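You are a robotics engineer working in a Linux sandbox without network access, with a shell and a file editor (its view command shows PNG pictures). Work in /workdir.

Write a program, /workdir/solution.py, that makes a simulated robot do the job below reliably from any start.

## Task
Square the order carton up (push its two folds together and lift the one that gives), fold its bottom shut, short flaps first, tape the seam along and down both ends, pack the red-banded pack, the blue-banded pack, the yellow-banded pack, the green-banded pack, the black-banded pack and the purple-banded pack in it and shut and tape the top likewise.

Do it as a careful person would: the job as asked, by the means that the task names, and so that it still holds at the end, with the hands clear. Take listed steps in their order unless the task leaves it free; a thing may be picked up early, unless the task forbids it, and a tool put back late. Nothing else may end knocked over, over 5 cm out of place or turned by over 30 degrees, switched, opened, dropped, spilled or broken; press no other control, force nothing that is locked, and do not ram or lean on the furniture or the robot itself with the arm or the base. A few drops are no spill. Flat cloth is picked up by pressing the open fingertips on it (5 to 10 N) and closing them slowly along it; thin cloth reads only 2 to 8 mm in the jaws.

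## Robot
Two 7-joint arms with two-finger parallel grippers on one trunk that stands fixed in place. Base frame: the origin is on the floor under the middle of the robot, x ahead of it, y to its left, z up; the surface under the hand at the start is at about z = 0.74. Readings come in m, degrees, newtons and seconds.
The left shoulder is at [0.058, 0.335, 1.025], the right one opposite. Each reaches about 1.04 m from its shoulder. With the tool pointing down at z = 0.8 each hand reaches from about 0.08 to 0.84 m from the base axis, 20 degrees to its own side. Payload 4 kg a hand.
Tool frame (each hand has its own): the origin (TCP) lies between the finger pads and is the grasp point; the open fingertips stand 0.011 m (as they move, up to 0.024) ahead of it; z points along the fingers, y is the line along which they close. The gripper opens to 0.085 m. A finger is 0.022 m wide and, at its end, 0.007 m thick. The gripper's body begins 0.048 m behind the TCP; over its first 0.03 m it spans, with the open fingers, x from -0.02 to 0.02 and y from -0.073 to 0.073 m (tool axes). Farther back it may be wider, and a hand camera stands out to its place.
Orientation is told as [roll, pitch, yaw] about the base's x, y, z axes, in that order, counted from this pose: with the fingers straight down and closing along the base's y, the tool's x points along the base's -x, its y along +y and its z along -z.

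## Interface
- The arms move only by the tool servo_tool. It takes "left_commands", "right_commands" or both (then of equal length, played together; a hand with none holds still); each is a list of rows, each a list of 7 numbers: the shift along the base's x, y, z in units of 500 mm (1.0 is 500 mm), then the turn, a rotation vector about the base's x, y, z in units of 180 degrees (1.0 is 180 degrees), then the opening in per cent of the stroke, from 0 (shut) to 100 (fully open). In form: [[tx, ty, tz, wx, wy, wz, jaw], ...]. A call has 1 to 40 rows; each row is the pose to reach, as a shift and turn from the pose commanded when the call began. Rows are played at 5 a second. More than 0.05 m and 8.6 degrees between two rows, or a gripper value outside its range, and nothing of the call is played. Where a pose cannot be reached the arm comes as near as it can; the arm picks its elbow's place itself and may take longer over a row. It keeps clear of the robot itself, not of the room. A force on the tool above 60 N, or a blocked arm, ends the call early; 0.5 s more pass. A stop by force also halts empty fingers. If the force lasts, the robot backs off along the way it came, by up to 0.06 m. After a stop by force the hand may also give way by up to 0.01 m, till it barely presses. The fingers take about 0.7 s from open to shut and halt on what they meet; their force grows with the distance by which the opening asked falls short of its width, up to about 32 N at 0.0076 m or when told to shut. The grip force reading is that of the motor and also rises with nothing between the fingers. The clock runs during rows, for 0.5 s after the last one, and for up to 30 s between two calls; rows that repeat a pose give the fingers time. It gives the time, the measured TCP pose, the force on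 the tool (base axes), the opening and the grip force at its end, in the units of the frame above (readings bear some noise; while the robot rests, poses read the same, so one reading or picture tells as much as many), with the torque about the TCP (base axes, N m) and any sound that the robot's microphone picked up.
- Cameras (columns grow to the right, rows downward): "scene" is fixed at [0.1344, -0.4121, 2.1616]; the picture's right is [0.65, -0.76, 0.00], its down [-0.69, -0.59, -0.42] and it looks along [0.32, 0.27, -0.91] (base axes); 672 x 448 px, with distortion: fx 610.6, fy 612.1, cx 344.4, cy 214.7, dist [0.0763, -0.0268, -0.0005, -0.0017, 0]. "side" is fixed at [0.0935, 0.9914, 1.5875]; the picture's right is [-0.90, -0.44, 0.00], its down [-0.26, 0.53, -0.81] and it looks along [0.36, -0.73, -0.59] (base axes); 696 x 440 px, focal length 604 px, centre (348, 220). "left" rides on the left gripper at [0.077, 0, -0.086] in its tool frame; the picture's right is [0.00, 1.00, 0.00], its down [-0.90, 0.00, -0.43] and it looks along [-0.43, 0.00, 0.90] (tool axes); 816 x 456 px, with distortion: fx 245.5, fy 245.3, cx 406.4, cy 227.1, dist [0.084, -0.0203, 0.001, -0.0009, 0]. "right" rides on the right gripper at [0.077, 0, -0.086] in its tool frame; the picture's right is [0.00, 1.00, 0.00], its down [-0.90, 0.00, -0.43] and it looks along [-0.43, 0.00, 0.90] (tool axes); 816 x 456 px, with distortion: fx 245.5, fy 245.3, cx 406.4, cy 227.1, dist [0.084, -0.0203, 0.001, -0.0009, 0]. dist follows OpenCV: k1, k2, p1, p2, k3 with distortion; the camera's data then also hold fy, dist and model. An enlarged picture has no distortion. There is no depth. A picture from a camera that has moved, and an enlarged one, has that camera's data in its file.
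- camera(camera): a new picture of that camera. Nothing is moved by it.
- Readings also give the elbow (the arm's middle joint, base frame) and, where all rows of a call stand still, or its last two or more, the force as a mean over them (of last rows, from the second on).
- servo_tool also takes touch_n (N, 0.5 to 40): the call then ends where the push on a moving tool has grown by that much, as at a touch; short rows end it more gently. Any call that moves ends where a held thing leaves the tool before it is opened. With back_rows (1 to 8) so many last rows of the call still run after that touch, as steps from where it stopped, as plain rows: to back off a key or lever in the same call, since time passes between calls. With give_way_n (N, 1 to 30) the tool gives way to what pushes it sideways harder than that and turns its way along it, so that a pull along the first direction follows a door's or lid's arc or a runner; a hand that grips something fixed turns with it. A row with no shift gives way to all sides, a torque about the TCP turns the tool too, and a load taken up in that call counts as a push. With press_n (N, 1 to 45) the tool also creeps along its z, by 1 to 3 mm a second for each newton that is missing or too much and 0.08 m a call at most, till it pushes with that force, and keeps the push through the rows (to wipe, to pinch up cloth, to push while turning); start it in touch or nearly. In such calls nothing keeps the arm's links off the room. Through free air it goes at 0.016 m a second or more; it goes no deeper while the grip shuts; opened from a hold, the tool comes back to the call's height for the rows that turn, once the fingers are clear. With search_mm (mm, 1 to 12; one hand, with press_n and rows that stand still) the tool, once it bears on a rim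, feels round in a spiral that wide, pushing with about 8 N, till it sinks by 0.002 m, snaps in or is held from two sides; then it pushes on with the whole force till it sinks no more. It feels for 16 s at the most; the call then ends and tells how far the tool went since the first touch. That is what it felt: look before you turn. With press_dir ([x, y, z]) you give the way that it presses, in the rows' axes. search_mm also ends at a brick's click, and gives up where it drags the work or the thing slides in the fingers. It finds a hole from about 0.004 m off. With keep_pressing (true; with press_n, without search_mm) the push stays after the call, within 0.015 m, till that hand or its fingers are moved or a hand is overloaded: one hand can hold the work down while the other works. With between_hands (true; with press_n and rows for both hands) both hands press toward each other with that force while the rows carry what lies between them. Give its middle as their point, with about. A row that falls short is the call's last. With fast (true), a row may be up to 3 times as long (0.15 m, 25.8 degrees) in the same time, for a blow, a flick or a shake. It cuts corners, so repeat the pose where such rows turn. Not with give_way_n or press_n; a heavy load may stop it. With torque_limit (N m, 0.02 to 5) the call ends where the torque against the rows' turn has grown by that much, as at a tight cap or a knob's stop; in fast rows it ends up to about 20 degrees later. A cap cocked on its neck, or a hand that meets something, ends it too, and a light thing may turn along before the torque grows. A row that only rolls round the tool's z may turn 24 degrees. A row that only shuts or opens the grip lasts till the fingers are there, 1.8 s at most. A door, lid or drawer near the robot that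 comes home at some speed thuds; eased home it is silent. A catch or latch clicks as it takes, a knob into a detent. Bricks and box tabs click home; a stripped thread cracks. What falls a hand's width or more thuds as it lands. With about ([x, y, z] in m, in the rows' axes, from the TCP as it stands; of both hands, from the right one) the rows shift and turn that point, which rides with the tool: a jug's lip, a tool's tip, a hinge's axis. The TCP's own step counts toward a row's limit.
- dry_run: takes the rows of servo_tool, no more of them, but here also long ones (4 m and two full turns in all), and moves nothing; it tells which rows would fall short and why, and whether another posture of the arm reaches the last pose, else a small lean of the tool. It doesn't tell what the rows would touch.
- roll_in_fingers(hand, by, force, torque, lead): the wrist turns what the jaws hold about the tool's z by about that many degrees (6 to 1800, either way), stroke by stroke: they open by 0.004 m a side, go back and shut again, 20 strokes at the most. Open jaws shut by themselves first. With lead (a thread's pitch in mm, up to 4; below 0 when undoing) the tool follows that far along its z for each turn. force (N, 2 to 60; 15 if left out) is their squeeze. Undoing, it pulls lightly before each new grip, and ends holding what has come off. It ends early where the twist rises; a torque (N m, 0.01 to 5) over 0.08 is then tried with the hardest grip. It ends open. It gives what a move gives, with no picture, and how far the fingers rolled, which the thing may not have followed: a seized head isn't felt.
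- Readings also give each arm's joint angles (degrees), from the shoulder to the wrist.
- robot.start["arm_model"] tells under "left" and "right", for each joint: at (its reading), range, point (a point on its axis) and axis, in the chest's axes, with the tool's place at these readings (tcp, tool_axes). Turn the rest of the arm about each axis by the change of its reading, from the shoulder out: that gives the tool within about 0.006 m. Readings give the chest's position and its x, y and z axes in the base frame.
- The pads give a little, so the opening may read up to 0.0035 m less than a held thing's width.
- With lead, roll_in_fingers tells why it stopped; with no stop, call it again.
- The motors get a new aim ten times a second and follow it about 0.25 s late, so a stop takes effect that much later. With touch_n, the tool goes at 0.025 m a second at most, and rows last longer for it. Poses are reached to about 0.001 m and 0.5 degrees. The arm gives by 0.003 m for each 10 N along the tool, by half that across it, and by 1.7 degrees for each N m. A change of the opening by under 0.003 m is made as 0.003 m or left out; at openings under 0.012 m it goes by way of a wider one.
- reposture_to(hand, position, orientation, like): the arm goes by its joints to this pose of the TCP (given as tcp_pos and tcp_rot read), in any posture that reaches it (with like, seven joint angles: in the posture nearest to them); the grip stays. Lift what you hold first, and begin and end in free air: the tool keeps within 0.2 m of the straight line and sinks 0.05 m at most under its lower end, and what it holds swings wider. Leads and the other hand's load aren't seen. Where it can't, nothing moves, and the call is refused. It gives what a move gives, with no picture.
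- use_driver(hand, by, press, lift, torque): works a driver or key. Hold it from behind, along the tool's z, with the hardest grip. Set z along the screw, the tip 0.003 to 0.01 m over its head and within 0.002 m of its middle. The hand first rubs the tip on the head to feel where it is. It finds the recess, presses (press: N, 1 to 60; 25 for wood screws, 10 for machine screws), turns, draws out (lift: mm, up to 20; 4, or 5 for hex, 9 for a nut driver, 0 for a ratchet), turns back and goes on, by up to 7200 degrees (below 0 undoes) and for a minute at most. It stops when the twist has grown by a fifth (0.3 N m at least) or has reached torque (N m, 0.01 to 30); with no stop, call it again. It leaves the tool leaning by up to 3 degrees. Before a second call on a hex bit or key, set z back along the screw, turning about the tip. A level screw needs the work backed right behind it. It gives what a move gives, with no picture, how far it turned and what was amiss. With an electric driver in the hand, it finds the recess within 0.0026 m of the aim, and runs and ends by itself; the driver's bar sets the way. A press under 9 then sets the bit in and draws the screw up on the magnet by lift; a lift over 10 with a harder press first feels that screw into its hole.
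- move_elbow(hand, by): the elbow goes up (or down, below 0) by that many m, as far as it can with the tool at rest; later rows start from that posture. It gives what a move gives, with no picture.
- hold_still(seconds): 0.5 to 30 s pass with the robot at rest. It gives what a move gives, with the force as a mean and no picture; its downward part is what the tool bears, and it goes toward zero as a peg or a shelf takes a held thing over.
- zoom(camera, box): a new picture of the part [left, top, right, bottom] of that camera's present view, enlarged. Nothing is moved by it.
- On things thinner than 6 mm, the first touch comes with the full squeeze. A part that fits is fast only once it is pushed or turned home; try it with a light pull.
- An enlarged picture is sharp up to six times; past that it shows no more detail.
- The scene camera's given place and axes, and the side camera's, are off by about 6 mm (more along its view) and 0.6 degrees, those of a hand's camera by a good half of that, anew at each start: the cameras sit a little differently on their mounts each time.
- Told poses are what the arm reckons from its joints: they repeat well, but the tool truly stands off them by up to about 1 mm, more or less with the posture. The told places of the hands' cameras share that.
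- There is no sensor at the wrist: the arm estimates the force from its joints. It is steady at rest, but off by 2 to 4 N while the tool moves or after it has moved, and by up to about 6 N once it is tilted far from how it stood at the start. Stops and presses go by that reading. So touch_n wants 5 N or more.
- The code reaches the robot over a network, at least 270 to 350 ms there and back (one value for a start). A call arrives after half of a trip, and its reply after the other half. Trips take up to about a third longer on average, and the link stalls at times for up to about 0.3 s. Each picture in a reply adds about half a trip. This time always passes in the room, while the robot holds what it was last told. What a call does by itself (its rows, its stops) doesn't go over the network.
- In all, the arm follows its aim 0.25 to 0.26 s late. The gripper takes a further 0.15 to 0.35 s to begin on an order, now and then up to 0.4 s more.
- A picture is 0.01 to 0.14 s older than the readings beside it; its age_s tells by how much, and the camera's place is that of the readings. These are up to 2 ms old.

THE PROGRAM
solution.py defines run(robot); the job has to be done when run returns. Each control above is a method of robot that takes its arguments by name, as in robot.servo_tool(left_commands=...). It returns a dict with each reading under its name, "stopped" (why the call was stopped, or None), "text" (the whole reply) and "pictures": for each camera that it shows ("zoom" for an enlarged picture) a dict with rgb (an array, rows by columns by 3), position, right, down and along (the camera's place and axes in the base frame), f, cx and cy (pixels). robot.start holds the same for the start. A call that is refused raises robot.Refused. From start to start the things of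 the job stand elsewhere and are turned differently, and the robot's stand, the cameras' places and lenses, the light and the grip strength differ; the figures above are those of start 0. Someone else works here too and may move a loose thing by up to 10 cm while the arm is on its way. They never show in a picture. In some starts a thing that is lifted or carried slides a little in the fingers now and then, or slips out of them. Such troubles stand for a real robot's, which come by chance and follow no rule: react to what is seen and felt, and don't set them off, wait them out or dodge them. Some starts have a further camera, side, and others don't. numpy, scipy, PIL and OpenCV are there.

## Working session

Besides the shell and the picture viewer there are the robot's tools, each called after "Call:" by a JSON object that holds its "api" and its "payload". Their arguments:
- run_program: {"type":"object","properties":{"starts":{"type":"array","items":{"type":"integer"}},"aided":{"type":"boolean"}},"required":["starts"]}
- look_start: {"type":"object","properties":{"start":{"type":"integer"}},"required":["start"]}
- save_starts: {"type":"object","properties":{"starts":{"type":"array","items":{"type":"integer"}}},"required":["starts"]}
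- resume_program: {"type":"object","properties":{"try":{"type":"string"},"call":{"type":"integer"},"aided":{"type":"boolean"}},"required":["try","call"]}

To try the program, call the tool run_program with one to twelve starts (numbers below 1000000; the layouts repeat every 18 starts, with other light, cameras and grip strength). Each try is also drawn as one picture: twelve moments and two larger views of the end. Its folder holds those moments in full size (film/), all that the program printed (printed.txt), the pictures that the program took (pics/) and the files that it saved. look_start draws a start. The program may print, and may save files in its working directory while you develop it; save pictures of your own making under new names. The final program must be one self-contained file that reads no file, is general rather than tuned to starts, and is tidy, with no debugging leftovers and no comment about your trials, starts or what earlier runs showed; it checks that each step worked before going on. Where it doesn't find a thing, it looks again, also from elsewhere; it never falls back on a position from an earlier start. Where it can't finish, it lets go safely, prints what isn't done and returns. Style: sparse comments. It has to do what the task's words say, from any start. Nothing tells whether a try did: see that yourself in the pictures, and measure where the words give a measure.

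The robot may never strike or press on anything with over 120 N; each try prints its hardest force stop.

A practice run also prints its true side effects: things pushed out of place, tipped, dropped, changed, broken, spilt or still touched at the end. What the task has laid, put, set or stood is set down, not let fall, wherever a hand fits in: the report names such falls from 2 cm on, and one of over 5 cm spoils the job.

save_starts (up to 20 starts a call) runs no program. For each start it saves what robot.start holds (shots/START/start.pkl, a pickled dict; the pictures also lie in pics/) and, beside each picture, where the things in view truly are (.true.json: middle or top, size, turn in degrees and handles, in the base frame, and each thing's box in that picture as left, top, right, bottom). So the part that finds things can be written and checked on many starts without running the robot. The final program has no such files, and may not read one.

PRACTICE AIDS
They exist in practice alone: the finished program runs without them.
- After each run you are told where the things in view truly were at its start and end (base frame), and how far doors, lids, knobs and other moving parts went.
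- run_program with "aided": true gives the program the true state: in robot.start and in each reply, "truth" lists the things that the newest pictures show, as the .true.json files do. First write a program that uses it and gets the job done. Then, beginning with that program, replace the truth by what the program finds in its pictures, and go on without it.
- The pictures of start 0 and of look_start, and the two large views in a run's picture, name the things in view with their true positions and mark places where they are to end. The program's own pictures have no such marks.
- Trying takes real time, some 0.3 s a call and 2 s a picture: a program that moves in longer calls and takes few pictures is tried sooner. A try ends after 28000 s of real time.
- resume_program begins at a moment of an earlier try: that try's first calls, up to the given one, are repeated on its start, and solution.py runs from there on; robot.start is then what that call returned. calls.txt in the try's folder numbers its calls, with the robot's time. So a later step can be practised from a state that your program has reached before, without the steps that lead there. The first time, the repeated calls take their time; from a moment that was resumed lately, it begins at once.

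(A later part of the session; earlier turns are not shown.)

```bash
cd /workdir && cat dev/steps.py
```

```text
class Carton:
    """The carton: t runs along the seam toward the robot's left, n across it; its flaps reach above its top."""

    def __init__(self, xy, yaw, top, reach=FLAP, half_wide=HALF_WIDE):
        self.top = self.place = V(xy[0], xy[1], top)
        self.yaw = yaw
        self.t = rot(Z, yaw) @ Y
        self.n = np.cross(self.t, Z)
        self.reach, self.half_wide = reach, half_wide

    def moved(self, xy, yaw):
        return Carton(xy, yaw, self.top[2], self.reach, self.half_wide)

    def shut(self, reach=0.0):
        return Carton(self.top, self.yaw, self.top[2], reach)

    def at(self, t=0.0, n=0.0, h=0.0):
        return self.top + t * self.t + n * self.n + h * Z

    def flap(self, out, angle, radius, off=SKIN):
        """A point outside the flap whose wall faces out, folded in by that angle."""
        short = abs(out @ self.t) > 0.5
        s, c = sincos(angle)
        hinge = self.top + (out * HALF_LONG - SHORT_DROP * Z if short else out * HALF_WIDE)
        return hinge + radius * (Z * c - out * s) + off * (out * c + Z * s)

    def distance(self, points):
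        d = points - self.top
        beyond = np.stack([abs(d @ self.t) - HALF_LONG, abs(d @ self.n) - self.half_wide, d[..., 2] - self.reach], -1)
        return norm(np.maximum(beyond, 0)) + np.minimum(beyond.max(-1), 0)

    def in_place(self, view):
        """Whether two of the upright flaps' edges show where they should."""
        return np.sort(agreement(view, rim_outline, V(*self.top[:2], self.yaw, 0)[None], self.top[2] + FLAP, 0.006)[:, 0])[-2] > 0.35

    def locate(self, view, spread=0.12):
        yaws = self.yaw + np.arange(-30, 31, 6)
        if self.reach:
            return locate(view, rim_outline, self.at(h=FLAP), spread, yaws, free=(1, 1, 1, 1))
        outline = carton_outline(self.half_wide + SKIN, HALF_LONG + SKIN, self.top[2] + SKIN - TABLE)
        return locate(view, outline, self.at(h=SKIN), spread, yaws)


class Leaflet(Fit):
    def distance(self, points):
        x, y, z = np.moveaxis((points - self.place) @ rot(Z, self.yaw), -1, 0)
        return np.max([0.45 * z - 0.89 * x, abs(y) - 0.21, z - 0.28], 0)


def squaring(flat, tube):
    """Both hands' paths, stage by stage. Each fingertip's edge sits in the groove of a fold,
    and the carton is drawn to the tube's place while it opens."""
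    def tips(side, y, height, tilt, f=0.0):
        across = rot(Z, flat.yaw + f * (tube.yaw - flat.yaw)) @ Y
        middle = flat.place + f * (tube.at(-0.09) - flat.place)
        return tips_at(V(*middle[:2], TABLE + height) + y * across, leaning(side * across, tilt), 80, -PAD)

    def arc(angle, f=1.0, radius=0.177):
        s, c = sincos(angle)
        return tips(-1, -0.02 - radius * c, 0.0036 + radius * s, np.clip(45 - angle / 2, -15, 12), f)

    rising = ((28, 0), (36, 0.12), (44, 0.32), (53, 0.56), (62, 0.8), (71, 1), (80, 1), (87, 1))
    return {"left": [[tips(1, 0.19, 0.2, 8)], [tips(1, 0.18, 0.08, 8)],
                     [tips(1, 0.18, 0.016, 8), tips(1, 0.206, 0.014, 8), tips(1, 0.206, 0.0038, 8)],
                     [tips(1, 0.196, 0.0038, 8), tips(1, 0.19, 0.0038, 8), tips(1, 0.184, 0.0038, 9.5)],
                     [tips(1, 0.2, 0.005, 10, f) for _, f in rising] + [tips(1, 0.23, 0.06, 15, 1), tips(1, 0.4, 0.22, 10, 1)]],
            "right": [[tips(-1, -0.19, 0.2, 8)], [tips(-1, -0.16, 0.08, 6)],
                      [tips(-1, -0.16, 0.02, 6), tips(-1, -0.206, 0.018, 8), tips(-1, -0.206, 0.01, 12)],
                      [tips(-1, -0.196, 0.01, 12), tips(-1, -0.19, 0.058, 12), tips(-1, -0.184, 0.058, 12)],
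                      [arc(a, f) for a, f in rising],
                      [arc(a) for a in (100, 112, 124, 130, 137)], [arc(a) for a in (130, 120, 110, 100, 90)],
                      [arc(90, 1, 0.19)], [arc(90, 1, 0.27)]]}


def quarter_turn(bot, start, goal, rising, half, grip, camera, slants):
    """Squeezes the carton between the hands, turns its rising side up and sets it down at the goal.

    half is its half size along rising, across and up; each hand's slant toward its camera has a first and a last value.
    """
    hinge = np.cross(rising, Z)

    def pose(hand, angle, gap, lift=0.0):
        f, (s, c) = angle / 90, sincos(angle)
        R = rot(Z, f * (goal.yaw - start.yaw)) @ rot(hinge, angle)
        out = hinge * np.sign(hinge[1]) * SIDE[hand]
        lean, square = sincos(np.interp(f, (0, 1), slants[hand]))
        middle = V(*(start.top + f * (goal.top - start.top))[:2], TABLE + half[0] * s + half[2] * c + lift)
        touch = grip[0] * rising + grip[1] * Z + out * (half[1] + gap + PAD * abs(lean))
        return tips_at(middle + R @ touch, R @ pointing(-out * square - camera * lean, camera), 60)

    def squeeze():
        return (bot.force("left") - bot.force("right")) @ hinge * np.sign(hinge[1]) / 2

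    closing = {h: [pose(h, 0, 0.03, 0.04), pose(h, 0, 0.02), pose(h, 0, -0.005)] for h in SIDE}
    turning = {h: [pose(h, a, -0.005, 0.012) for a in range(0, 91, 10)] for h in SIDE}
    leaving = {h: [pose(h, 90, -0.005, -0.001), pose(h, 90, 0.012), pose(h, 90, 0.03, 0.05)] for h in SIDE}
    for h in SIDE:
        bot.reach(h, closing[h] + turning[h] + leaving[h])
    bot.move(0.08, hold=2, **{h: closing[h][:2] for h in SIDE})
    loose = squeeze()
    bot.move(0.02, hold=3, **{h: closing[h][2] for h in SIDE})
    show(bot, 'squeeze %.1f' % (squeeze() - loose))
    if squeeze() - loose < 3:
        bot.move(0.05, **{h: closing[h][1::-1] for h in SIDE})
        raise Trouble("the hands do not hold the carton")
    bot.move(0.06, 25, **turning)
    show(bot, 'turned')
    bot.move(0.03, **leaving)


def slide_by_flap(bot, c, goal):
    """Pinches the left short flap and slides the open carton to the goal."""
    def pinch(k, jaw, up=0.0):
        return k.flap(k.t, 0, FLAP - 0.012 + up, 0), leaning(-k.n, 15, k.n), jaw

    way = [Carton(c.top + f * (goal.top - c.top), c.yaw + f * (goal.yaw - c.yaw), c.top[2]) for f in np.linspace(0, 1, 7)]
    bot.reach("left", [pinch(c, 60, 0.06)] + [pinch(k, 0) for k in way] + [pinch(goal, 60, 0.06)])
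    bot.move(0.1, left=pinch(c, 60))
    bot.grip("left", 0)
    show(bot, 'pinch')
    bot.move(0.08, 25, left=[pinch(k, 0) for k in way])
    bot.grip("left", 60)
    bot.move(0.1, left=pinch(goal, 60, 0.06))


def folding(c):
    """The hands' paths that crease the short flaps, hold them down and crease the long ones over them."""
    t, n = c.t, c.n

    def push(out, angle, off=SKIN):
        edge = -PAD * np.clip((55 - angle) / 10, -1, 1)
        radius = np.interp(angle, (0, 45, 65), (0.082, 0.066, 0.046))
        return tips_at(c.flap(out, angle, radius, off), leaning(out, 35), 80, edge)

    def hook(out, toward, lean, angle, off=SKIN, radius=0.07, along=0.0):
        R = leaning(toward, lean, out)
        low = -0.007 * np.sign(R[2, 1])
        return tips_at(c.flap(out, angle, radius, off) - along * toward, R, 0, -PAD, low * min(1, angle / 45))

    def straddle(h):
        jaw = np.interp(h, (0.015, 0.035, 0.05), (70, 82, 100))
        return tips_at(c.at(0.005 * (h > 0.055), 0.033, h - SHORT_DROP + SKIN), leaning(t, 3 + 180 * h, n), jaw)

    angles = (0, 15, 30, 45, 60, 75, 90, 103)
    left = [shifted(push(t, 0, 0.03), 0.06 * Z), push(t, 0, 0.02)] + [push(t, a) for a in angles]
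    right = [hook(-t, -n, 30, 0, 0.02, r, 0.035) for r in (0.13, 0.07)] + [hook(-t, -n, 30, a, along=0.035) for a in angles]
    near = [push(-n, 0, 0.04)] + [push(-n, a) for a in (0, 15, 30, 45, 60, 78, 99)]
    far = ([hook(n, t, 35, 0, 0.02, r) for r in (0.125, 0.075)]
           + [hook(n, t, 35, a, radius=0.075) for a in (0, 15, 30, 45, 60, 75, 92)])
    return ([left, left[-2:3:-1], [shifted(left[4], 0.03 * Z), *map(straddle, (0.085, 0.06, 0.048, 0.035, 0.015, -0.009))],
             [straddle(0.13)] + far[:2], far[2:], far[-2:3:-1] + [shifted(far[4], 0.05 * Z)]],
            [right, right[-2:3:-1] + [shifted(right[4], 0.08 * Z), shifted(right[4], 0.08 * Z - 0.2 * n)],
             near, near[-2:2:-1] + [shifted(near[3], 0.05 * Z - 0.1 * n)]])


def fold_flaps(bot, c):
    left, right = folding(c)
    bot.reach("left", sum(left, []))
    bot.reach("right", right[0] + right[1])
    bot.move(0.08, left=left[0], right=right[0])
    show(bot, 'short')
    bot.move(0.12, left=left[1], right=right[1])
    bot.move(0.12, left=left[2][:2])
    bot.move(0.04, left=left[2][2:])
    show(bot, 'straddle')
    bot.reach("right", right[2] + right[3])
    bot.move(0.08, right=right[2])
    show(bot, 'near')
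    bot.move(left=left[3])
    bot.move(0.08, left=left[4])
    show(bot, 'far')
    bot.move(0.1, left=left[5], right=right[3])


GUN_SLANT, HANDLE_WIDTHS, TAB, TAPE_PRESS = 44, (0.016, 0.028), 0.064, 10
GUN_BALLS = [(ROLL, 0.06), (V(0.23, -0.025, 0), 0.035), (V(-0.045, 0, 0), 0.02)]


def gun_grasp(gun, jaw, up=0.0, slant=GUN_SLANT, camera=-X):
    axes = rot(Z, gun.yaw)
    return gun.place + axes @ GUN_GRIP + up * Z, axes @ leaning(-X, slant, camera), jaw


def gun_lift(gun):
    return [gun_grasp(gun, 0, 0.1), shifted(gun_grasp(gun, 0, 0.22), V(0.04, 0.03, 0))]


def gun_in_hand(slide=0.0, pitch=0.0):
    """The gun's place and axes in the tool frame, slid toward its nose and turned between the pads."""
    axes = leaning(-X, GUN_SLANT).T @ rot(-Y, pitch)
    return axes @ (slide * X - GUN_GRIP), axes


def locate_roller(view, tool):
    axes = tool[1] @ gun_in_hand()[1]
    view = view.within(tool[0] + axes @ (ROLLER * Y - GUN_GRIP * Z), axes @ rot(X, 90))
    return locate(view, roller_outline, 0 * X, (0.04, 0), range(-24, 25, 3), free=(1, 0, 0.6, 0))


def roller_at(c, held, along, height, lean, aside=0.0):
    """Waypoint that puts the roller over the seam, the handle leaning ahead."""
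    s, co = sincos(lean)
    nose, back = -Z * co - c.t * s, Z * s - c.t * co
    R = np.column_stack([nose, back, np.cross(nose, back)]) @ held[1].T
    return c.at(along, aside, height) - R @ (held[0] + held[1] @ ROLLER), R, 0


def tape_strokes(c, held):
    """The roller's way: into sight, to the first end, up it and to the middle, on and down the other end, and off."""
    end, top = HALF_LONG + SKIN + ROLLER_RADIUS, SKIN + ROLLER_RADIUS
    wall = end - 0.013
    strokes = ([(-0.05, 0.09, 0, 0.03), (0, 0.038, 15, 0.03)],
               [(-end - 0.025, 0.04, -3), (-end - 0.015, -TAB, -3), (-wall, -TAB, -3)],
               [(-wall, -0.002, -3), (-end + 0.012, top - 0.007, 3), (-end + 0.022, top - 0.006, 12), (0, top - 0.006, 15)],
               [(0.05, top - 0.006, 35), (end - 0.022, top - 0.007, 50), (end - 0.009, top - 0.008, 55),
                (end + 0.003, 0, 57), (end + 0.003, -0.013, 57), (wall, -0.013, 57), (wall, -TAB, 57)],
               [(0.15, -0.06, 48), (0.16, 0.06, 25), (0.02, 0.08, 5)])
    return [[roller_at(c, held, *w) for w in stroke] for stroke in strokes]


def taped(c, views):
    """Whether the tape shows on the seam and on each end."""
    end = HALF_LONG + SKIN
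    parts = [[c.at(t, 0, SKIN) for t in np.linspace(-0.1, 0.1, 21)]]
    parts += [[c.at(t, 0, -h) for h in np.linspace(0.012, 0.042, 7)] for t in (end, -end)]
    for points in parts:
        warmth = np.array([v.sample("warmth", np.array(points)[:, None] + V(-0.045, 0, 0.045)[:, None] * c.n) for v in views])
        if np.mean(np.fmax.reduce(warmth[..., 1] - warmth[..., ::2].mean(2)) > 0.2) < 0.85:
            return False
    return True


def astride(c, height, jaw=90):
    """The left hand over both long flaps."""
    return tips_at(c.at(0.088, 0, SKIN + height), leaning(c.t, 38, -c.t), jaw, -PAD)


def beside(c, height):
    """The left hand over the far flap, out of the gun's way."""
    return tips_at(c.at(0.06, 0.076, SKIN + height), leaning(unit(c.t + c.n), 32, c.n - c.t), 0, 0, -0.007)


# Packs: three lie along the seam on the floor, three across them.
FLOOR = TABLE + 0.006
PACK_IN_HAND, PACK_WIDTHS = V(0.0135, 0, 0), (0.04, 0.058)
PACK_BALLS = [(*(PACK_IN_HAND + x * X), 0.03) for x in (-0.06, 0, 0.06)]


def pack_grasp(middle, axis, jaw, tilt=0.0, up=0.0):
    """The camera looks along the axis; tilt turns the hand about it."""
    R = rot(axis, tilt) @ pointing(-Z, axis)
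    return middle + up * Z - R @ PACK_IN_HAND, R, jaw


def layer_of(c, slot):
    """The middle of a pack's layer, and the directions along and across its packs."""
    upper = slot // 3
    return V(*c.top[:2], FLOOR + (1 + 2 * upper) * PACK_RADIUS), *((c.n, c.t) if upper else (c.t, c.n))


def stowing(c, slot, side, sign, slid=0 * X, lying=None):
    """Paths that lower a pack, let it go, roll it from where it lies to the wall on that side, and leave.

    The lower packs lie ahead of the middle, so that the upper ones stay in the notches beyond their ends.
    """
    upper, (rest, along, across) = slot // 3, layer_of(c, slot)
    lean = side * sign * np.cross(across, Z) @ along
    clear = c.top[2] + FLAP + PACK_RADIUS - rest[2]
    drop, wall, skew, ahead = (0.048, 0.046, 35, 0) if upper else (0.028, 0.031, 0, 0.014)

    def pose(out, up, tilt, jaw, turn=0.0):
        middle = rest + side * out * across + (up < 0.1) * sign * ahead * along
        return pack_grasp(middle, sign * rot(Z, turn) @ along, jaw, lean * tilt, up)

    low, behind = 0.004 if side else 0.009, max((drop if lying is None else lying) - 0.046, -0.036)
    way = [pose(0, clear + 0.04, 0, 0, skew), pose(0, clear - 0.035, 0, 0, skew), pose(0, clear - 0.05, 0, 0),
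           pose(drop, 0.054, 10, 0), pose(drop, low, 10, 0), pose(drop, low, 10, 68), pose(drop - 0.008, 0.053, 10, 68)]
    way = [shifted(w, -w[1] @ slid) for w in way]
    roll = [pose(behind, 0.057, 0, 0), pose(behind, 0.013, 0, 0), pose(wall, 0.013, 8, 0), pose(wall - 0.012, 0.017, 6, 0)]
    return way[:5], way[5:], roll if side else [], [pose(0, clear + 0.04, 0, 0 if side else 68)]


def slide_of(before, after):
    """How far the pack has slid between the pads from one view to the other, both in the tool frame."""
    x, (s, c) = np.linspace(-0.023, 0.07, 94)[:, None, None], sincos(np.linspace(-50, 50, 25)[:, None])
    skin = PACK_IN_HAND + x * X + np.interp(x, (0.02, 0.03, 0.067), (PACK_RADIUS, 0.0225, 0.018)) * (s * Y - c * Z)

    def pattern(view, slide):
        tone = np.nan_to_num(view.sample("tone", skin + slide))
        return unit(np.tanh(3 * (tone - cv2.GaussianBlur(tone, (0, 0), 4))).ravel())

    first, slides = pattern(before, 0 * X), grid(0 * X, X, Z, (0.018, 0.018), 0.001).reshape(-1, 3)
    return best_of(Fit(slide, 0, 0, first @ pattern(after, slide)) for slide in slides)


def locate_packed(c, view, slot):
    """Where a pack lies in the carton, or None."""
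    fit = locate(view, partial(band_outline, PACKS[slot]), layer_of(c, slot)[0], 0.12, *LOOSE[PACKS[slot] + " pack"][2:])
    return fit if fit.score > 0.4 and c.distance(fit.place + rot(Z, fit.yaw)[:, 0] * np.mean(BAND)) < 0 else None
```

```bash
cd /workdir && cat dev/job.py
```

```text
def viewpoint(eye, target, camera):
    """Waypoint from which the camera has the target in the part of its picture that the fingers leave free."""
    R = pointing(target - eye, camera) @ rot(Y, 10)
    return eye - R @ EYE, R, 100


class Job:
    def __init__(self, robot):
        self.bot = Bot(robot)
        self.faults = Trouble, robot.Refused
        self.gain = {h: white_gain(robot.start["pictures"][h]) for h in SIDE}
        self.fix = {h: np.zeros(6) for h in SIDE}
        self.table = self.spot = self.leaflet = self.carton = self.carton_view = self.gun_home = self.gun_stand = None
        self.seen, self.sides = {}, [1, -1, 0] * 2
        self.retrying = self.gun_handled = False

    def view(self, hand):
        view = View(self.bot.robot.camera(camera=hand)["pictures"][hand], self.fix[hand], self.gain[hand])
        return view if self.bot.load[hand] else view.without_fingers(self.bot.width(hand) / 0.00085)

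    def look(self, hand, target, distance=0.26, cameras=(X,)):
        back = unit((self.bot.arm[hand].points[1] - target) * V(1, 1, 0))
        options = [[viewpoint(target + far * unit(Z + slope * back), target, camera)]
                   for far in (distance, distance + 0.2) for slope in (0, 0.25, 0.5, 0.9) for camera in cameras]
        self.bot.reach(hand, self.bot.easiest(hand, options))
        return self.view(hand)

    def expect(self, carton):
        self.carton, self.bot.things = carton, [thing for thing in (self.leaflet, carton) if thing]
        return carton

    def survey(self):
        """Finds the table's edges, how the hands' cameras sit, and the things on the table."""
        bot = self.bot
        views = [(h, self.view(h)) for h in SIDE]
        front, right = table_edges([v for _, v in views])
        bot.wall = right + 0.025
        self.table = V(front + 0.22, right + 0.62, TABLE)
        for h, side in SIDE.items():
            for eye, target, camera in ((V(0.52, 0.38, 1.14), V(0.6, 0.2, TABLE), Y), (V(0.62, 0.28, 1.18), V(0.7, 0.3, TABLE), X),
                                        (V(0.52, 0.14, 1.1), V(0.56, 0.18, TABLE), X - 0.5 * Y)):
                bot.reach(h, viewpoint(*(V(1, side, 1) * v for v in (eye, target, camera))))
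                views.append((h, self.view(h)))
            bot.park(h)
        self.fix = mount_errors(views)
        for name in LOOSE:
            spread = 0.16 if name == "flat carton" else (0.35, 0.65)
            self.seen[name] = best_of(locate_loose(name, v, self.table, spread) for _, v in views)
        self.leaflet = Leaflet(*best_of(locate(v, leaflet_outline, self.table + 0.22 * X, (0.1, 0.2), range(-24, 25, 4))
                                        for _, v in views))
        self.expect(None)
        x = np.clip(0.585, front + 0.12, self.leaflet.place[0] - 0.19)
        self.spot = V(x, np.interp(x, (0.54, 0.585), (0.08, 0.03)), TABLE)

    def hand_for(self, place):
        """The hand on that side; the other one makes way."""
        hand = "left" if place[1] > self.spot[1] else "right"
        self.bot.park(OTHER[hand])
        return hand

    def search(self, name):
        """Looks all over the table for a thing."""
        fits = [self.seen[name]._replace(score=0)]
        targets = [V(x, y, TABLE) for x in (0.45, 0.72) for y in (-0.42, -0.2, 0.25, 0.48)]
        for target in sorted(targets, key=lambda p: norm(p - fits[0].place)):
            with suppress(*self.faults):
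                fits.append(locate_loose(name, self.look(self.hand_for(target), target, 0.42), target, 0.3))
            if fits[-1].score > 0.55:
                break
        self.seen[name] = best_of(fits)

    def find(self, name):
        """A close look at a thing where it was last seen, and else wherever it lies."""
        for _ in range(3):
            last = self.seen[name]
            axis = rot(Z, last.yaw) @ X
            target = last.place + (0.07 * axis if name == "tape gun" else 0)
            view = self.look(self.hand_for(last.place), target, 0.4 if name == "flat carton" else 0.25, (axis, X))
            fit = locate_loose(name, view, last.place, 0.2)
            if fit.score < 0.45:
                self.search(name)
                require(self.seen[name].score > 0.35, "the %s is not in sight" % name)
                continue
            self.seen[name] = fit
            if norm(fit.place - last.place) < 0.05:
                return fit
        raise Trouble("the %s cannot be made out" % name)

    def confirm(self, name, hand):
        last = self.seen[name]
        fit = locate(self.view(hand), LOOSE[name][0], last.place, 0.01, [last.yaw])
        require(fit.score > 0.28 and same_pose(fit, last), "the %s has moved" % name)

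    def find_carton(self, hand="right"):
        c = self.carton
        for h, distance in ((hand, 0.26), (hand, 0.33), (OTHER[hand], 0.3)):
            self.bot.park(OTHER[h])
            self.carton_view = self.look(h, c.at(h=c.reach), distance)
            fit = c.locate(self.carton_view)
            if fit.score > 0.45:
                return self.expect(c.moved(fit.place, fit.yaw))
        raise Trouble("the carton does not stand as it should")

    def square(self):
        bot = self.bot
        tube = Carton(self.spot - 0.02 * Y, 0, TABLE + 2 * HALF_WIDE + SKIN, 0, HALF_TUBE - SKIN)
        flat = self.seen["flat carton"]
        if flat.score < 0.45 or self.retrying:
            self.expect(None)
            flat = self.find("flat carton")
        for _ in range(4):
            ways = squaring(flat, tube)
            for h in SIDE:
                bot.reach(h, sum(ways[h], []))
            fits = [locate_loose("flat carton", self.view(h), flat.place, 0.12) for h in SIDE]
            before, flat = flat, Fit(*(np.mean(v, 0) for v in zip(*fits))) if same_pose(*fits) else best_of(fits)
            self.seen["flat carton"] = flat
            require(flat.score > 0.45, "the flat carton is not under the hands")
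            if same_pose(flat, before, 0.02):
                break
        ways = squaring(flat, tube)
        for stage, speed in enumerate((0.1, 0.1, 0.04, 0.025, 0.06)):
            bot.move(speed, hold=2, **{h: ways[h][stage] for h in SIDE})
            show(bot, 'sq')
        self.expect(tube)
        for stage, speed, hold in zip(ways["right"][-4:], (0.05, 0.05, 0.015, 0.15), (35, 3, 3, 0)):
            bot.move(speed, hold=hold, right=stage)
            show(bot, 'sq')
        self.find_carton()

    def turn(self, goal, rising, half, grip, camera, slants, offset=0.0):
        """A quarter turn of the carton; rising and camera are given along its t, n and z."""
        c = self.find_carton()
        axes = V(c.t, c.n, Z)
        quarter_turn(self.bot, c.moved(c.at(offset), c.yaw), goal, rising @ axes, half, grip, camera @ axes, slants)
        self.expect(goal)
        try:
            self.find_carton("left" if goal.reach else "right")
        except Trouble:
            self.carton = c
            raise

    def stand_up(self):
        self.turn(Carton(self.spot, 10, BOTTOM_UP), -Y, (HALF_TUBE, HALF_LONG + SKIN, HALF_WIDE + SKIN),
                  (0.03, 0.03), Z, dict.fromkeys(SIDE, (38, -30)), 0.005)

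    def tip_on_end(self):
        self.turn(Carton(self.spot, 85, TABLE + 2 * HALF_LONG + SKIN, 0), X, (HALF_LONG + SKIN, HALF_WIDE + SKIN, HALF_TALL),
                  (0.04, 0.06), -X, {"left": (-38, -38), "right": (35, -35)})

    def stand_upright(self):
        self.turn(Carton(self.spot, 85, UPRIGHT), X, (HALF_TALL, HALF_WIDE + SKIN, HALF_LONG + SKIN),
                  (-0.005, 0.055), -X, {"left": (-35, -38), "right": (-15, -38)})

    def line_up(self):
        """Brings the open carton to where both arms reach it well."""
        yaw = 48 if self.carton.top[2] > UPRIGHT else np.interp(self.spot[0], (0.54, 0.585), (64, 57))
        for _ in range(3):
            c = self.find_carton("left")
            goal = c.moved(self.spot, yaw)
            if same_pose(c, goal, 0.02, 6):
                return
            slide_by_flap(self.bot, c, goal)
            self.expect(goal)
        raise Trouble("the carton does not stay in place")

    def fold(self):
        fold_flaps(self.bot, self.carton)
        self.expect(self.carton.shut(SPRUNG))

    def hold_shut(self):
        """The left hand presses both long flaps down."""
        bot, c = self.bot, self.carton
        bot.elbow_out["left"] = ELBOW_OUT
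        try:
            bot.reach("left", [astride(c, 0.1), astride(c, -0.012), astride(c, 0.03), beside(c, 0.03), beside(c, -0.012)])
        finally:
            bot.elbow_out["left"] = ELBOW_IN
        for _ in range(3):
            bot.move(0.08, hold=2, left=[astride(c, 0.1), astride(c, 0.015), astride(c, -0.012)])
            show(bot, 'astride')
            fit = locate(self.view("left"), lid_outline, c.at(h=SKIN), 0.05, c.yaw + np.arange(-12, 13, 4))
            require(fit.score > 0.25, "the flaps do not lie shut")
            before, c = c, self.expect(c.moved(fit.place, fit.yaw))
            if fit.score > 0.5 and same_pose(c, before, 0.011):
                return
            self.let_up(0.1)
        raise Trouble("the flaps do not lie shut")

    def let_up(self, by):
        p, R, _ = self.bot.aim["left"]
        self.bot.move(0.12, left=[(p + 0.008 * Z, R, 100), (p + by * Z, R, 100)])

    def find_gun(self):
        """The gun belongs where it first lay, or where someone has moved it since; it is taken from its stand."""
        last, gun = self.seen["tape gun"], self.find("tape gun")
        if not self.gun_home or not (self.gun_handled or same_pose(gun, last, 0.03, 20)):
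            self.gun_home = gun
        self.gun_stand = self.gun_stand or gun._replace(place=V(max(gun.place[0], 0.505), *gun.place[1:]))
        self.gun_handled = False
        return gun

    def drag_gun(self, goal):
        bot, gun = self.bot, self.seen["tape gun"]
        way = (gun, 60, 0.12), (gun, 60, 0), (goal, 0, 0.002), (goal, 60, 0.12)
        path = bot.easiest("right", [[gun_grasp(*w, slant, camera) for w in way] for slant in (10, -10) for camera in (X, -X)])
        bot.reach("right", path)
        self.confirm("tape gun", "right")
        bot.pick("right", path[1], HANDLE_WIDTHS, [])
        self.gun_handled = True
        bot.move(0.06, 20, right=path[2])
        bot.grip("right", 60)
        bot.move(right=path[3])
        self.seen["tape gun"] = goal
        return self.find_gun()

    def take_gun(self, gun):
        bot, stand = self.bot, self.gun_stand
        bot.reach("right", [gun_grasp(gun, 60, 0.12), gun_grasp(gun, 60)] + gun_lift(gun))
        self.confirm("tape gun", "right")
        place, axes = gun_in_hand()
        bot.pick("right", gun_grasp(gun, 60), HANDLE_WIDTHS, [(*(place + axes @ middle), radius) for middle, radius in GUN_BALLS])
        bot.way_back["right"] = gun_lift(stand)[::-1] + [gun_grasp(stand, 0), gun_grasp(stand, 60, 0.12)]
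        self.gun_handled, self.seen["tape gun"] = True, stand
        bot.move(0.12, right=gun_lift(gun))

    def run_tape(self):
        bot, c = self.bot, self.carton
        sight, onto, first, second, off = tape_strokes(c, gun_in_hand())
        bot.reach("right", sight + onto + first, first[-1:] + second + off)
        bot.move(0.08, hold=3, right=sight)
        free = bot.force("right")[2]
        roller = locate_roller(self.view("left"), bot.pose("right"))
        require(roller.score > 0.35 and abs(roller.yaw) < 12, "the tape gun has shifted in the fingers")
        slide = roller.place[0] - 0.002
        sight, onto, first, second, off = tape_strokes(c, gun_in_hand(slide, roller.yaw))
        bot.move(0.1, right=onto[:2])
        bot.move(0.02, hold=2, right=onto[2])
        show(bot, 'stick')
        bot.move(0.05, 25, hold=3, right=first[:-1])
        show(bot, 'top %.1f' % (bot.force("right")[2] - free))
        lack = np.clip((TAPE_PRESS - bot.force("right")[2] + free) / 1700, -0.003, 0.005)
        sight, onto, first, second, off = tape_strokes(c, gun_in_hand(slide - lack, roller.yaw))
        bot.move(0.05, 25, hold=2, right=first[-2:])
        show(bot, 'mid %.1f' % (bot.force("right")[2] - free))
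        bot.ease("right", second + off)
        self.let_up(0.04)
        bot.move(0.12, left=beside(c, 0.03))
        bot.move(0.05, left=beside(c, -0.012))
        bot.move(0.045, 25, hold=1, right=second[:-2])
        show(bot, 'second')
        bot.move(0.03, hold=1, right=second[-2])
        bot.move(0.04, hold=1, right=second[-1])
        show(bot, 'far')
        bot.move(0.08, right=off)
        show(bot, 'off')
        bot.shift(0.1, left=0.08 * Z)

    def tape_holds(self):
        bot, c, views = self.bot, self.carton, []
        for h, side in SIDE.items():
            edge = c.at(side * HALF_LONG)
            options = [[viewpoint(edge + 0.22 * unit(side * c.t + up * Z - aside * c.n), edge, camera)]
                       for aside in (0.3, 1) for up in (1.2, 2) for camera in (-side * c.t, side * c.t, c.n)]
            bot.reach(h, bot.easiest(h, options))
            views.append(self.view(h))
        return taped(c, views)

    def tape(self):
        bot, gun = self.bot, self.find_gun()
        if self.retrying and self.tape_holds():
            self.expect(self.carton.shut())
            return self.return_gun()
        taking = [gun_grasp(gun, 60, 0.12), gun_grasp(gun, 60)]
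        if gun.place[0] < 0.495 or min(bot.clearance(taking), bot.comfort("right", taking + gun_lift(gun))) < 3:
            gun = self.drag_gun(self.gun_stand)
        self.hold_shut()
        c = self.carton
        try:
            self.expect(c.shut())
            self.take_gun(gun)
            self.run_tape()
            bot.lay_back("right")
            self.gun_handled = False
            require(self.tape_holds(), "the tape does not cover the seam and both ends")
        except self.faults:
            self.expect(c)
            raise

    def fetch(self, hand, name):
        """Moves a pack that cannot be taken from above to a free place nearby."""
        bot, fit = self.bot, self.seen[name]
        axis = rot(Z, fit.yaw) @ X
        places = grid(V(self.spot[0] + 0.04, 0.33 * SIDE[hand], fit.place[2]), X, Y, (0.06, 0.1), 0.02).reshape(-1, 3)
        body = places[:, None] + V(-0.07, 0, 0.07)[:, None] * axis
        others = np.array([f.place + x * rot(Z, f.yaw)[:, 0] for k, f in self.seen.items() if k not in (name, "flat carton")
                           for x in ((-0.04, 0.05, 0.13, 0.22) if k == "tape gun" else (-0.07, 0, 0.07))])
        gaps = np.minimum(norm(body[:, :, None] - others).min(2), self.carton.distance(body)).min(1)
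        goal = places[np.argmax(np.minimum(gaps, 0.1) - 0.05 * norm(places - fit.place))]
        options = []
        for lean in (10, 20, 30, 38):
            for toward in (-X, unit((fit.place - self.carton.top) * V(1, 1, 0))):
                for camera in (axis, -axis):
                    R = leaning(toward, lean, camera)
                    grip = -0.02 * axis - (0.004 + 0.022 * abs(R[2, 1])) * R[:, 2]
                    options.append([(fit.place + grip - 0.08 * R[:, 2], R, 82), (fit.place + grip, R, 82),
                                    (fit.place + grip - 0.07 * R[:, 2], R, 0), (goal + grip + 0.06 * Z, R, 0),
                                    (goal + grip, R, 0), (goal + grip - 0.08 * R[:, 2], R, 82)])
        path = bot.easiest(hand, options)
        bot.reach(hand, path)
        self.confirm(name, hand)
        bot.pick(hand, path[1], PACK_WIDTHS, PACK_BALLS)
        bot.way_back[hand] = path[3:]
        bot.move(0.12, **{hand: path[2:4]})
        self.seen[name] = fit._replace(place=goal)
        bot.lay_back(hand)

    def bring_pack(self, slot, side):
        """Carries a pack over the carton; returns the hand, which way round it is to lie and how it looked when taken."""
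        bot, c, name = self.bot, self.carton, PACKS[slot] + " pack"
        for _ in range(3):
            fit = self.find(name)
            hand, axis = self.hand_for(fit.place), rot(Z, fit.yaw) @ X
            grasp = [pack_grasp(fit.place, axis, jaw, up=up) for jaw, up in ((82, 0.08), (82, 0), (0, 0.07), (0, 0.27))]
            grasp[-1] = bot.arm[hand].drawn_in(grasp[-1])
            if bot.clearance(grasp[:3]) > -15 and bot.comfort(hand, grasp) > 10:
                break
            self.fetch(hand, name)
        ways = {sign: sum(stowing(c, slot, side, sign), []) for sign in (1, -1)}
        sign = max(ways, key=lambda s: bot.comfort(hand, grasp, ways[s]))
        bot.reach(hand, grasp, ways[sign])
        self.confirm(name, hand)
        bot.pick(hand, grasp[1], PACK_WIDTHS, PACK_BALLS)
        bot.way_back[hand] = [grasp[3], grasp[2], pack_grasp(fit.place, axis, 0), grasp[0]]
        taken = self.view(hand).within(*bot.pose(hand))
        bot.move(0.15, **{hand: grasp[2:]})
        bot.reach(hand, ways[sign])
        return hand, sign, taken

    def stow(self, slot, side):
        bot, c = self.bot, self.carton
        hand, sign, taken = self.bring_pack(slot, side)
        view = self.view(hand)
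        slide = slide_of(taken, view.within(*bot.pose(hand)))
        show(bot, 'slide %s %.2f' % (slide.place, slide.score), [])
        require(slide.score > 0.2 and norm(slide.place) < 0.015, "the pack has shifted in the fingers")
        require(c.in_place(view), "the carton has moved")
        lower, release, roll, out = stowing(c, slot, side, sign, slide.place)
        bot.move(0.08, **{hand: lower[:3]})
        for aside in np.outer([0] if side else [0, 0.018, -0.018], layer_of(c, slot)[2]):
            bot.move(0.08, **{hand: shifted(lower[3], aside)})
            bot.move(0.025, touch=20, **{hand: shifted(lower[4], aside)})
            show(bot, 'down', [hand])
            if bot.pose(hand)[0][2] < lower[4][0][2] + 0.015:
                break
            bot.move(0.08, **{hand: shifted(lower[3], aside)})
        else:
            raise Trouble("the pack finds no room")
        bot.load[hand] = []
        bot.grip(hand, release[0][2])
        bot.move(0.06, **{hand: [shifted(release[1], aside)] + roll[:1]})
        if roll:
            bot.move(0.04, **{hand: roll[1:]})
        bot.move(0.12, **{hand: out})
        return hand

    def roll_aside(self, slot, fit):
        """Rolls a pack that has come to rest in the way of the next to the wall."""
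        bot, c = self.bot, self.carton
        (middle, along, across), axis = layer_of(c, slot), rot(Z, fit.yaw) @ X
        lying = (fit.place - middle - axis * ((fit.place - middle) @ along) / (axis @ along)) @ across
        if slot % 3 == 0:
            self.sides[slot:slot + 2] = (1, -1) if lying > -0.02 else (-1, 1)
        side = self.sides[slot]
        if side * lying < 0.052 or abs(axis @ across) > 0.3:
            ways = [stowing(c, slot, side, sign, lying=min(side * lying, 0.045)) for sign in (1, -1)]
            path = max((lower[:3] + roll + out for lower, _, roll, out in ways), key=partial(bot.comfort, "left"))
            bot.park("right")
            bot.reach("left", path)
            bot.move(0.08, left=path[:4])
            bot.move(0.025, touch=20, left=path[4:-1])
            show(bot, 'rolled %.3f' % lying, ['left'])
            bot.move(0.08, left=path[-1])

    def pack(self, slot):
        if self.retrying:
            self.find_carton()
        if not (self.retrying and locate_packed(self.carton, self.carton_view, slot)):
            for earlier in range(slot - slot % 3, slot):
                fit = locate_packed(self.carton, self.carton_view, earlier)
                if fit:
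                    self.roll_aside(earlier, fit)
            self.find_carton(self.stow(slot, self.sides[slot]))
            require(locate_packed(self.carton, self.carton_view, slot), "the %s pack is not in the carton" % PACKS[slot])
        del self.seen[PACKS[slot] + " pack"]

    def return_gun(self):
        if self.gun_home and not same_pose(self.find_gun(), self.gun_home, 0.025, 12):
            require(same_pose(self.drag_gun(self.gun_home), self.gun_home, 0.03, 15), "the tape gun is not in its place")
        for h in SIDE:
            self.bot.park(h)

    def withdraw(self):
        """Raises the hands, lays back what they hold and parks them."""
        bot, c = self.bot, self.carton
        height = c.top[2] + c.reach + 0.05 if c else TABLE + 0.2
        hands = sorted(SIDE, key=lambda h: not bot.load[h])
        for h in hands:
            with suppress(*self.faults):
                bot.rise(h, height + max([ball[2] for ball in bot.load[h]], default=0) * 1.5)
        for h in hands:
            for _ in range(2):
                with suppress(*self.faults):
                    if bot.load[h]:
                        bot.lay_back(h)
            with suppress(*self.faults):
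                if not bot.load[h]:
                    bot.park(h)

    def attempt(self, step):
        for self.retrying in range(5):
            try:
                step()
                return True
            except self.faults as trouble:
                print(trouble)
                show(self.bot, trouble)
                self.withdraw()
            if any(self.bot.load.values()):
                break
        return False

    def steps(self):
        return [("look over the table", self.survey), ("square the carton", self.square), ("stand it bottom up", self.stand_up),
                ("line it up", self.line_up), ("fold the bottom", self.fold), ("tape the bottom", self.tape),
                ("tip it on its end", self.tip_on_end), ("stand it upright", self.stand_upright), ("line it up", self.line_up),
                *(("pack the %s-banded pack" % colour, partial(self.pack, slot)) for slot, colour in enumerate(PACKS)),
                ("line it up", self.line_up), ("fold the top", self.fold), ("tape the top", self.tape),
                ("put the tape gun back", self.return_gun)]


def run(robot):
    job = Job(robot)
    steps = job.steps()
    while steps and job.attempt(steps[0][1]):
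        steps.pop(0)
    if len(steps) > 1 and job.attempt(job.return_gun):
        steps.pop()
    print("Not done: " + "; ".join(name for name, _ in steps) if steps else "Done.")
```

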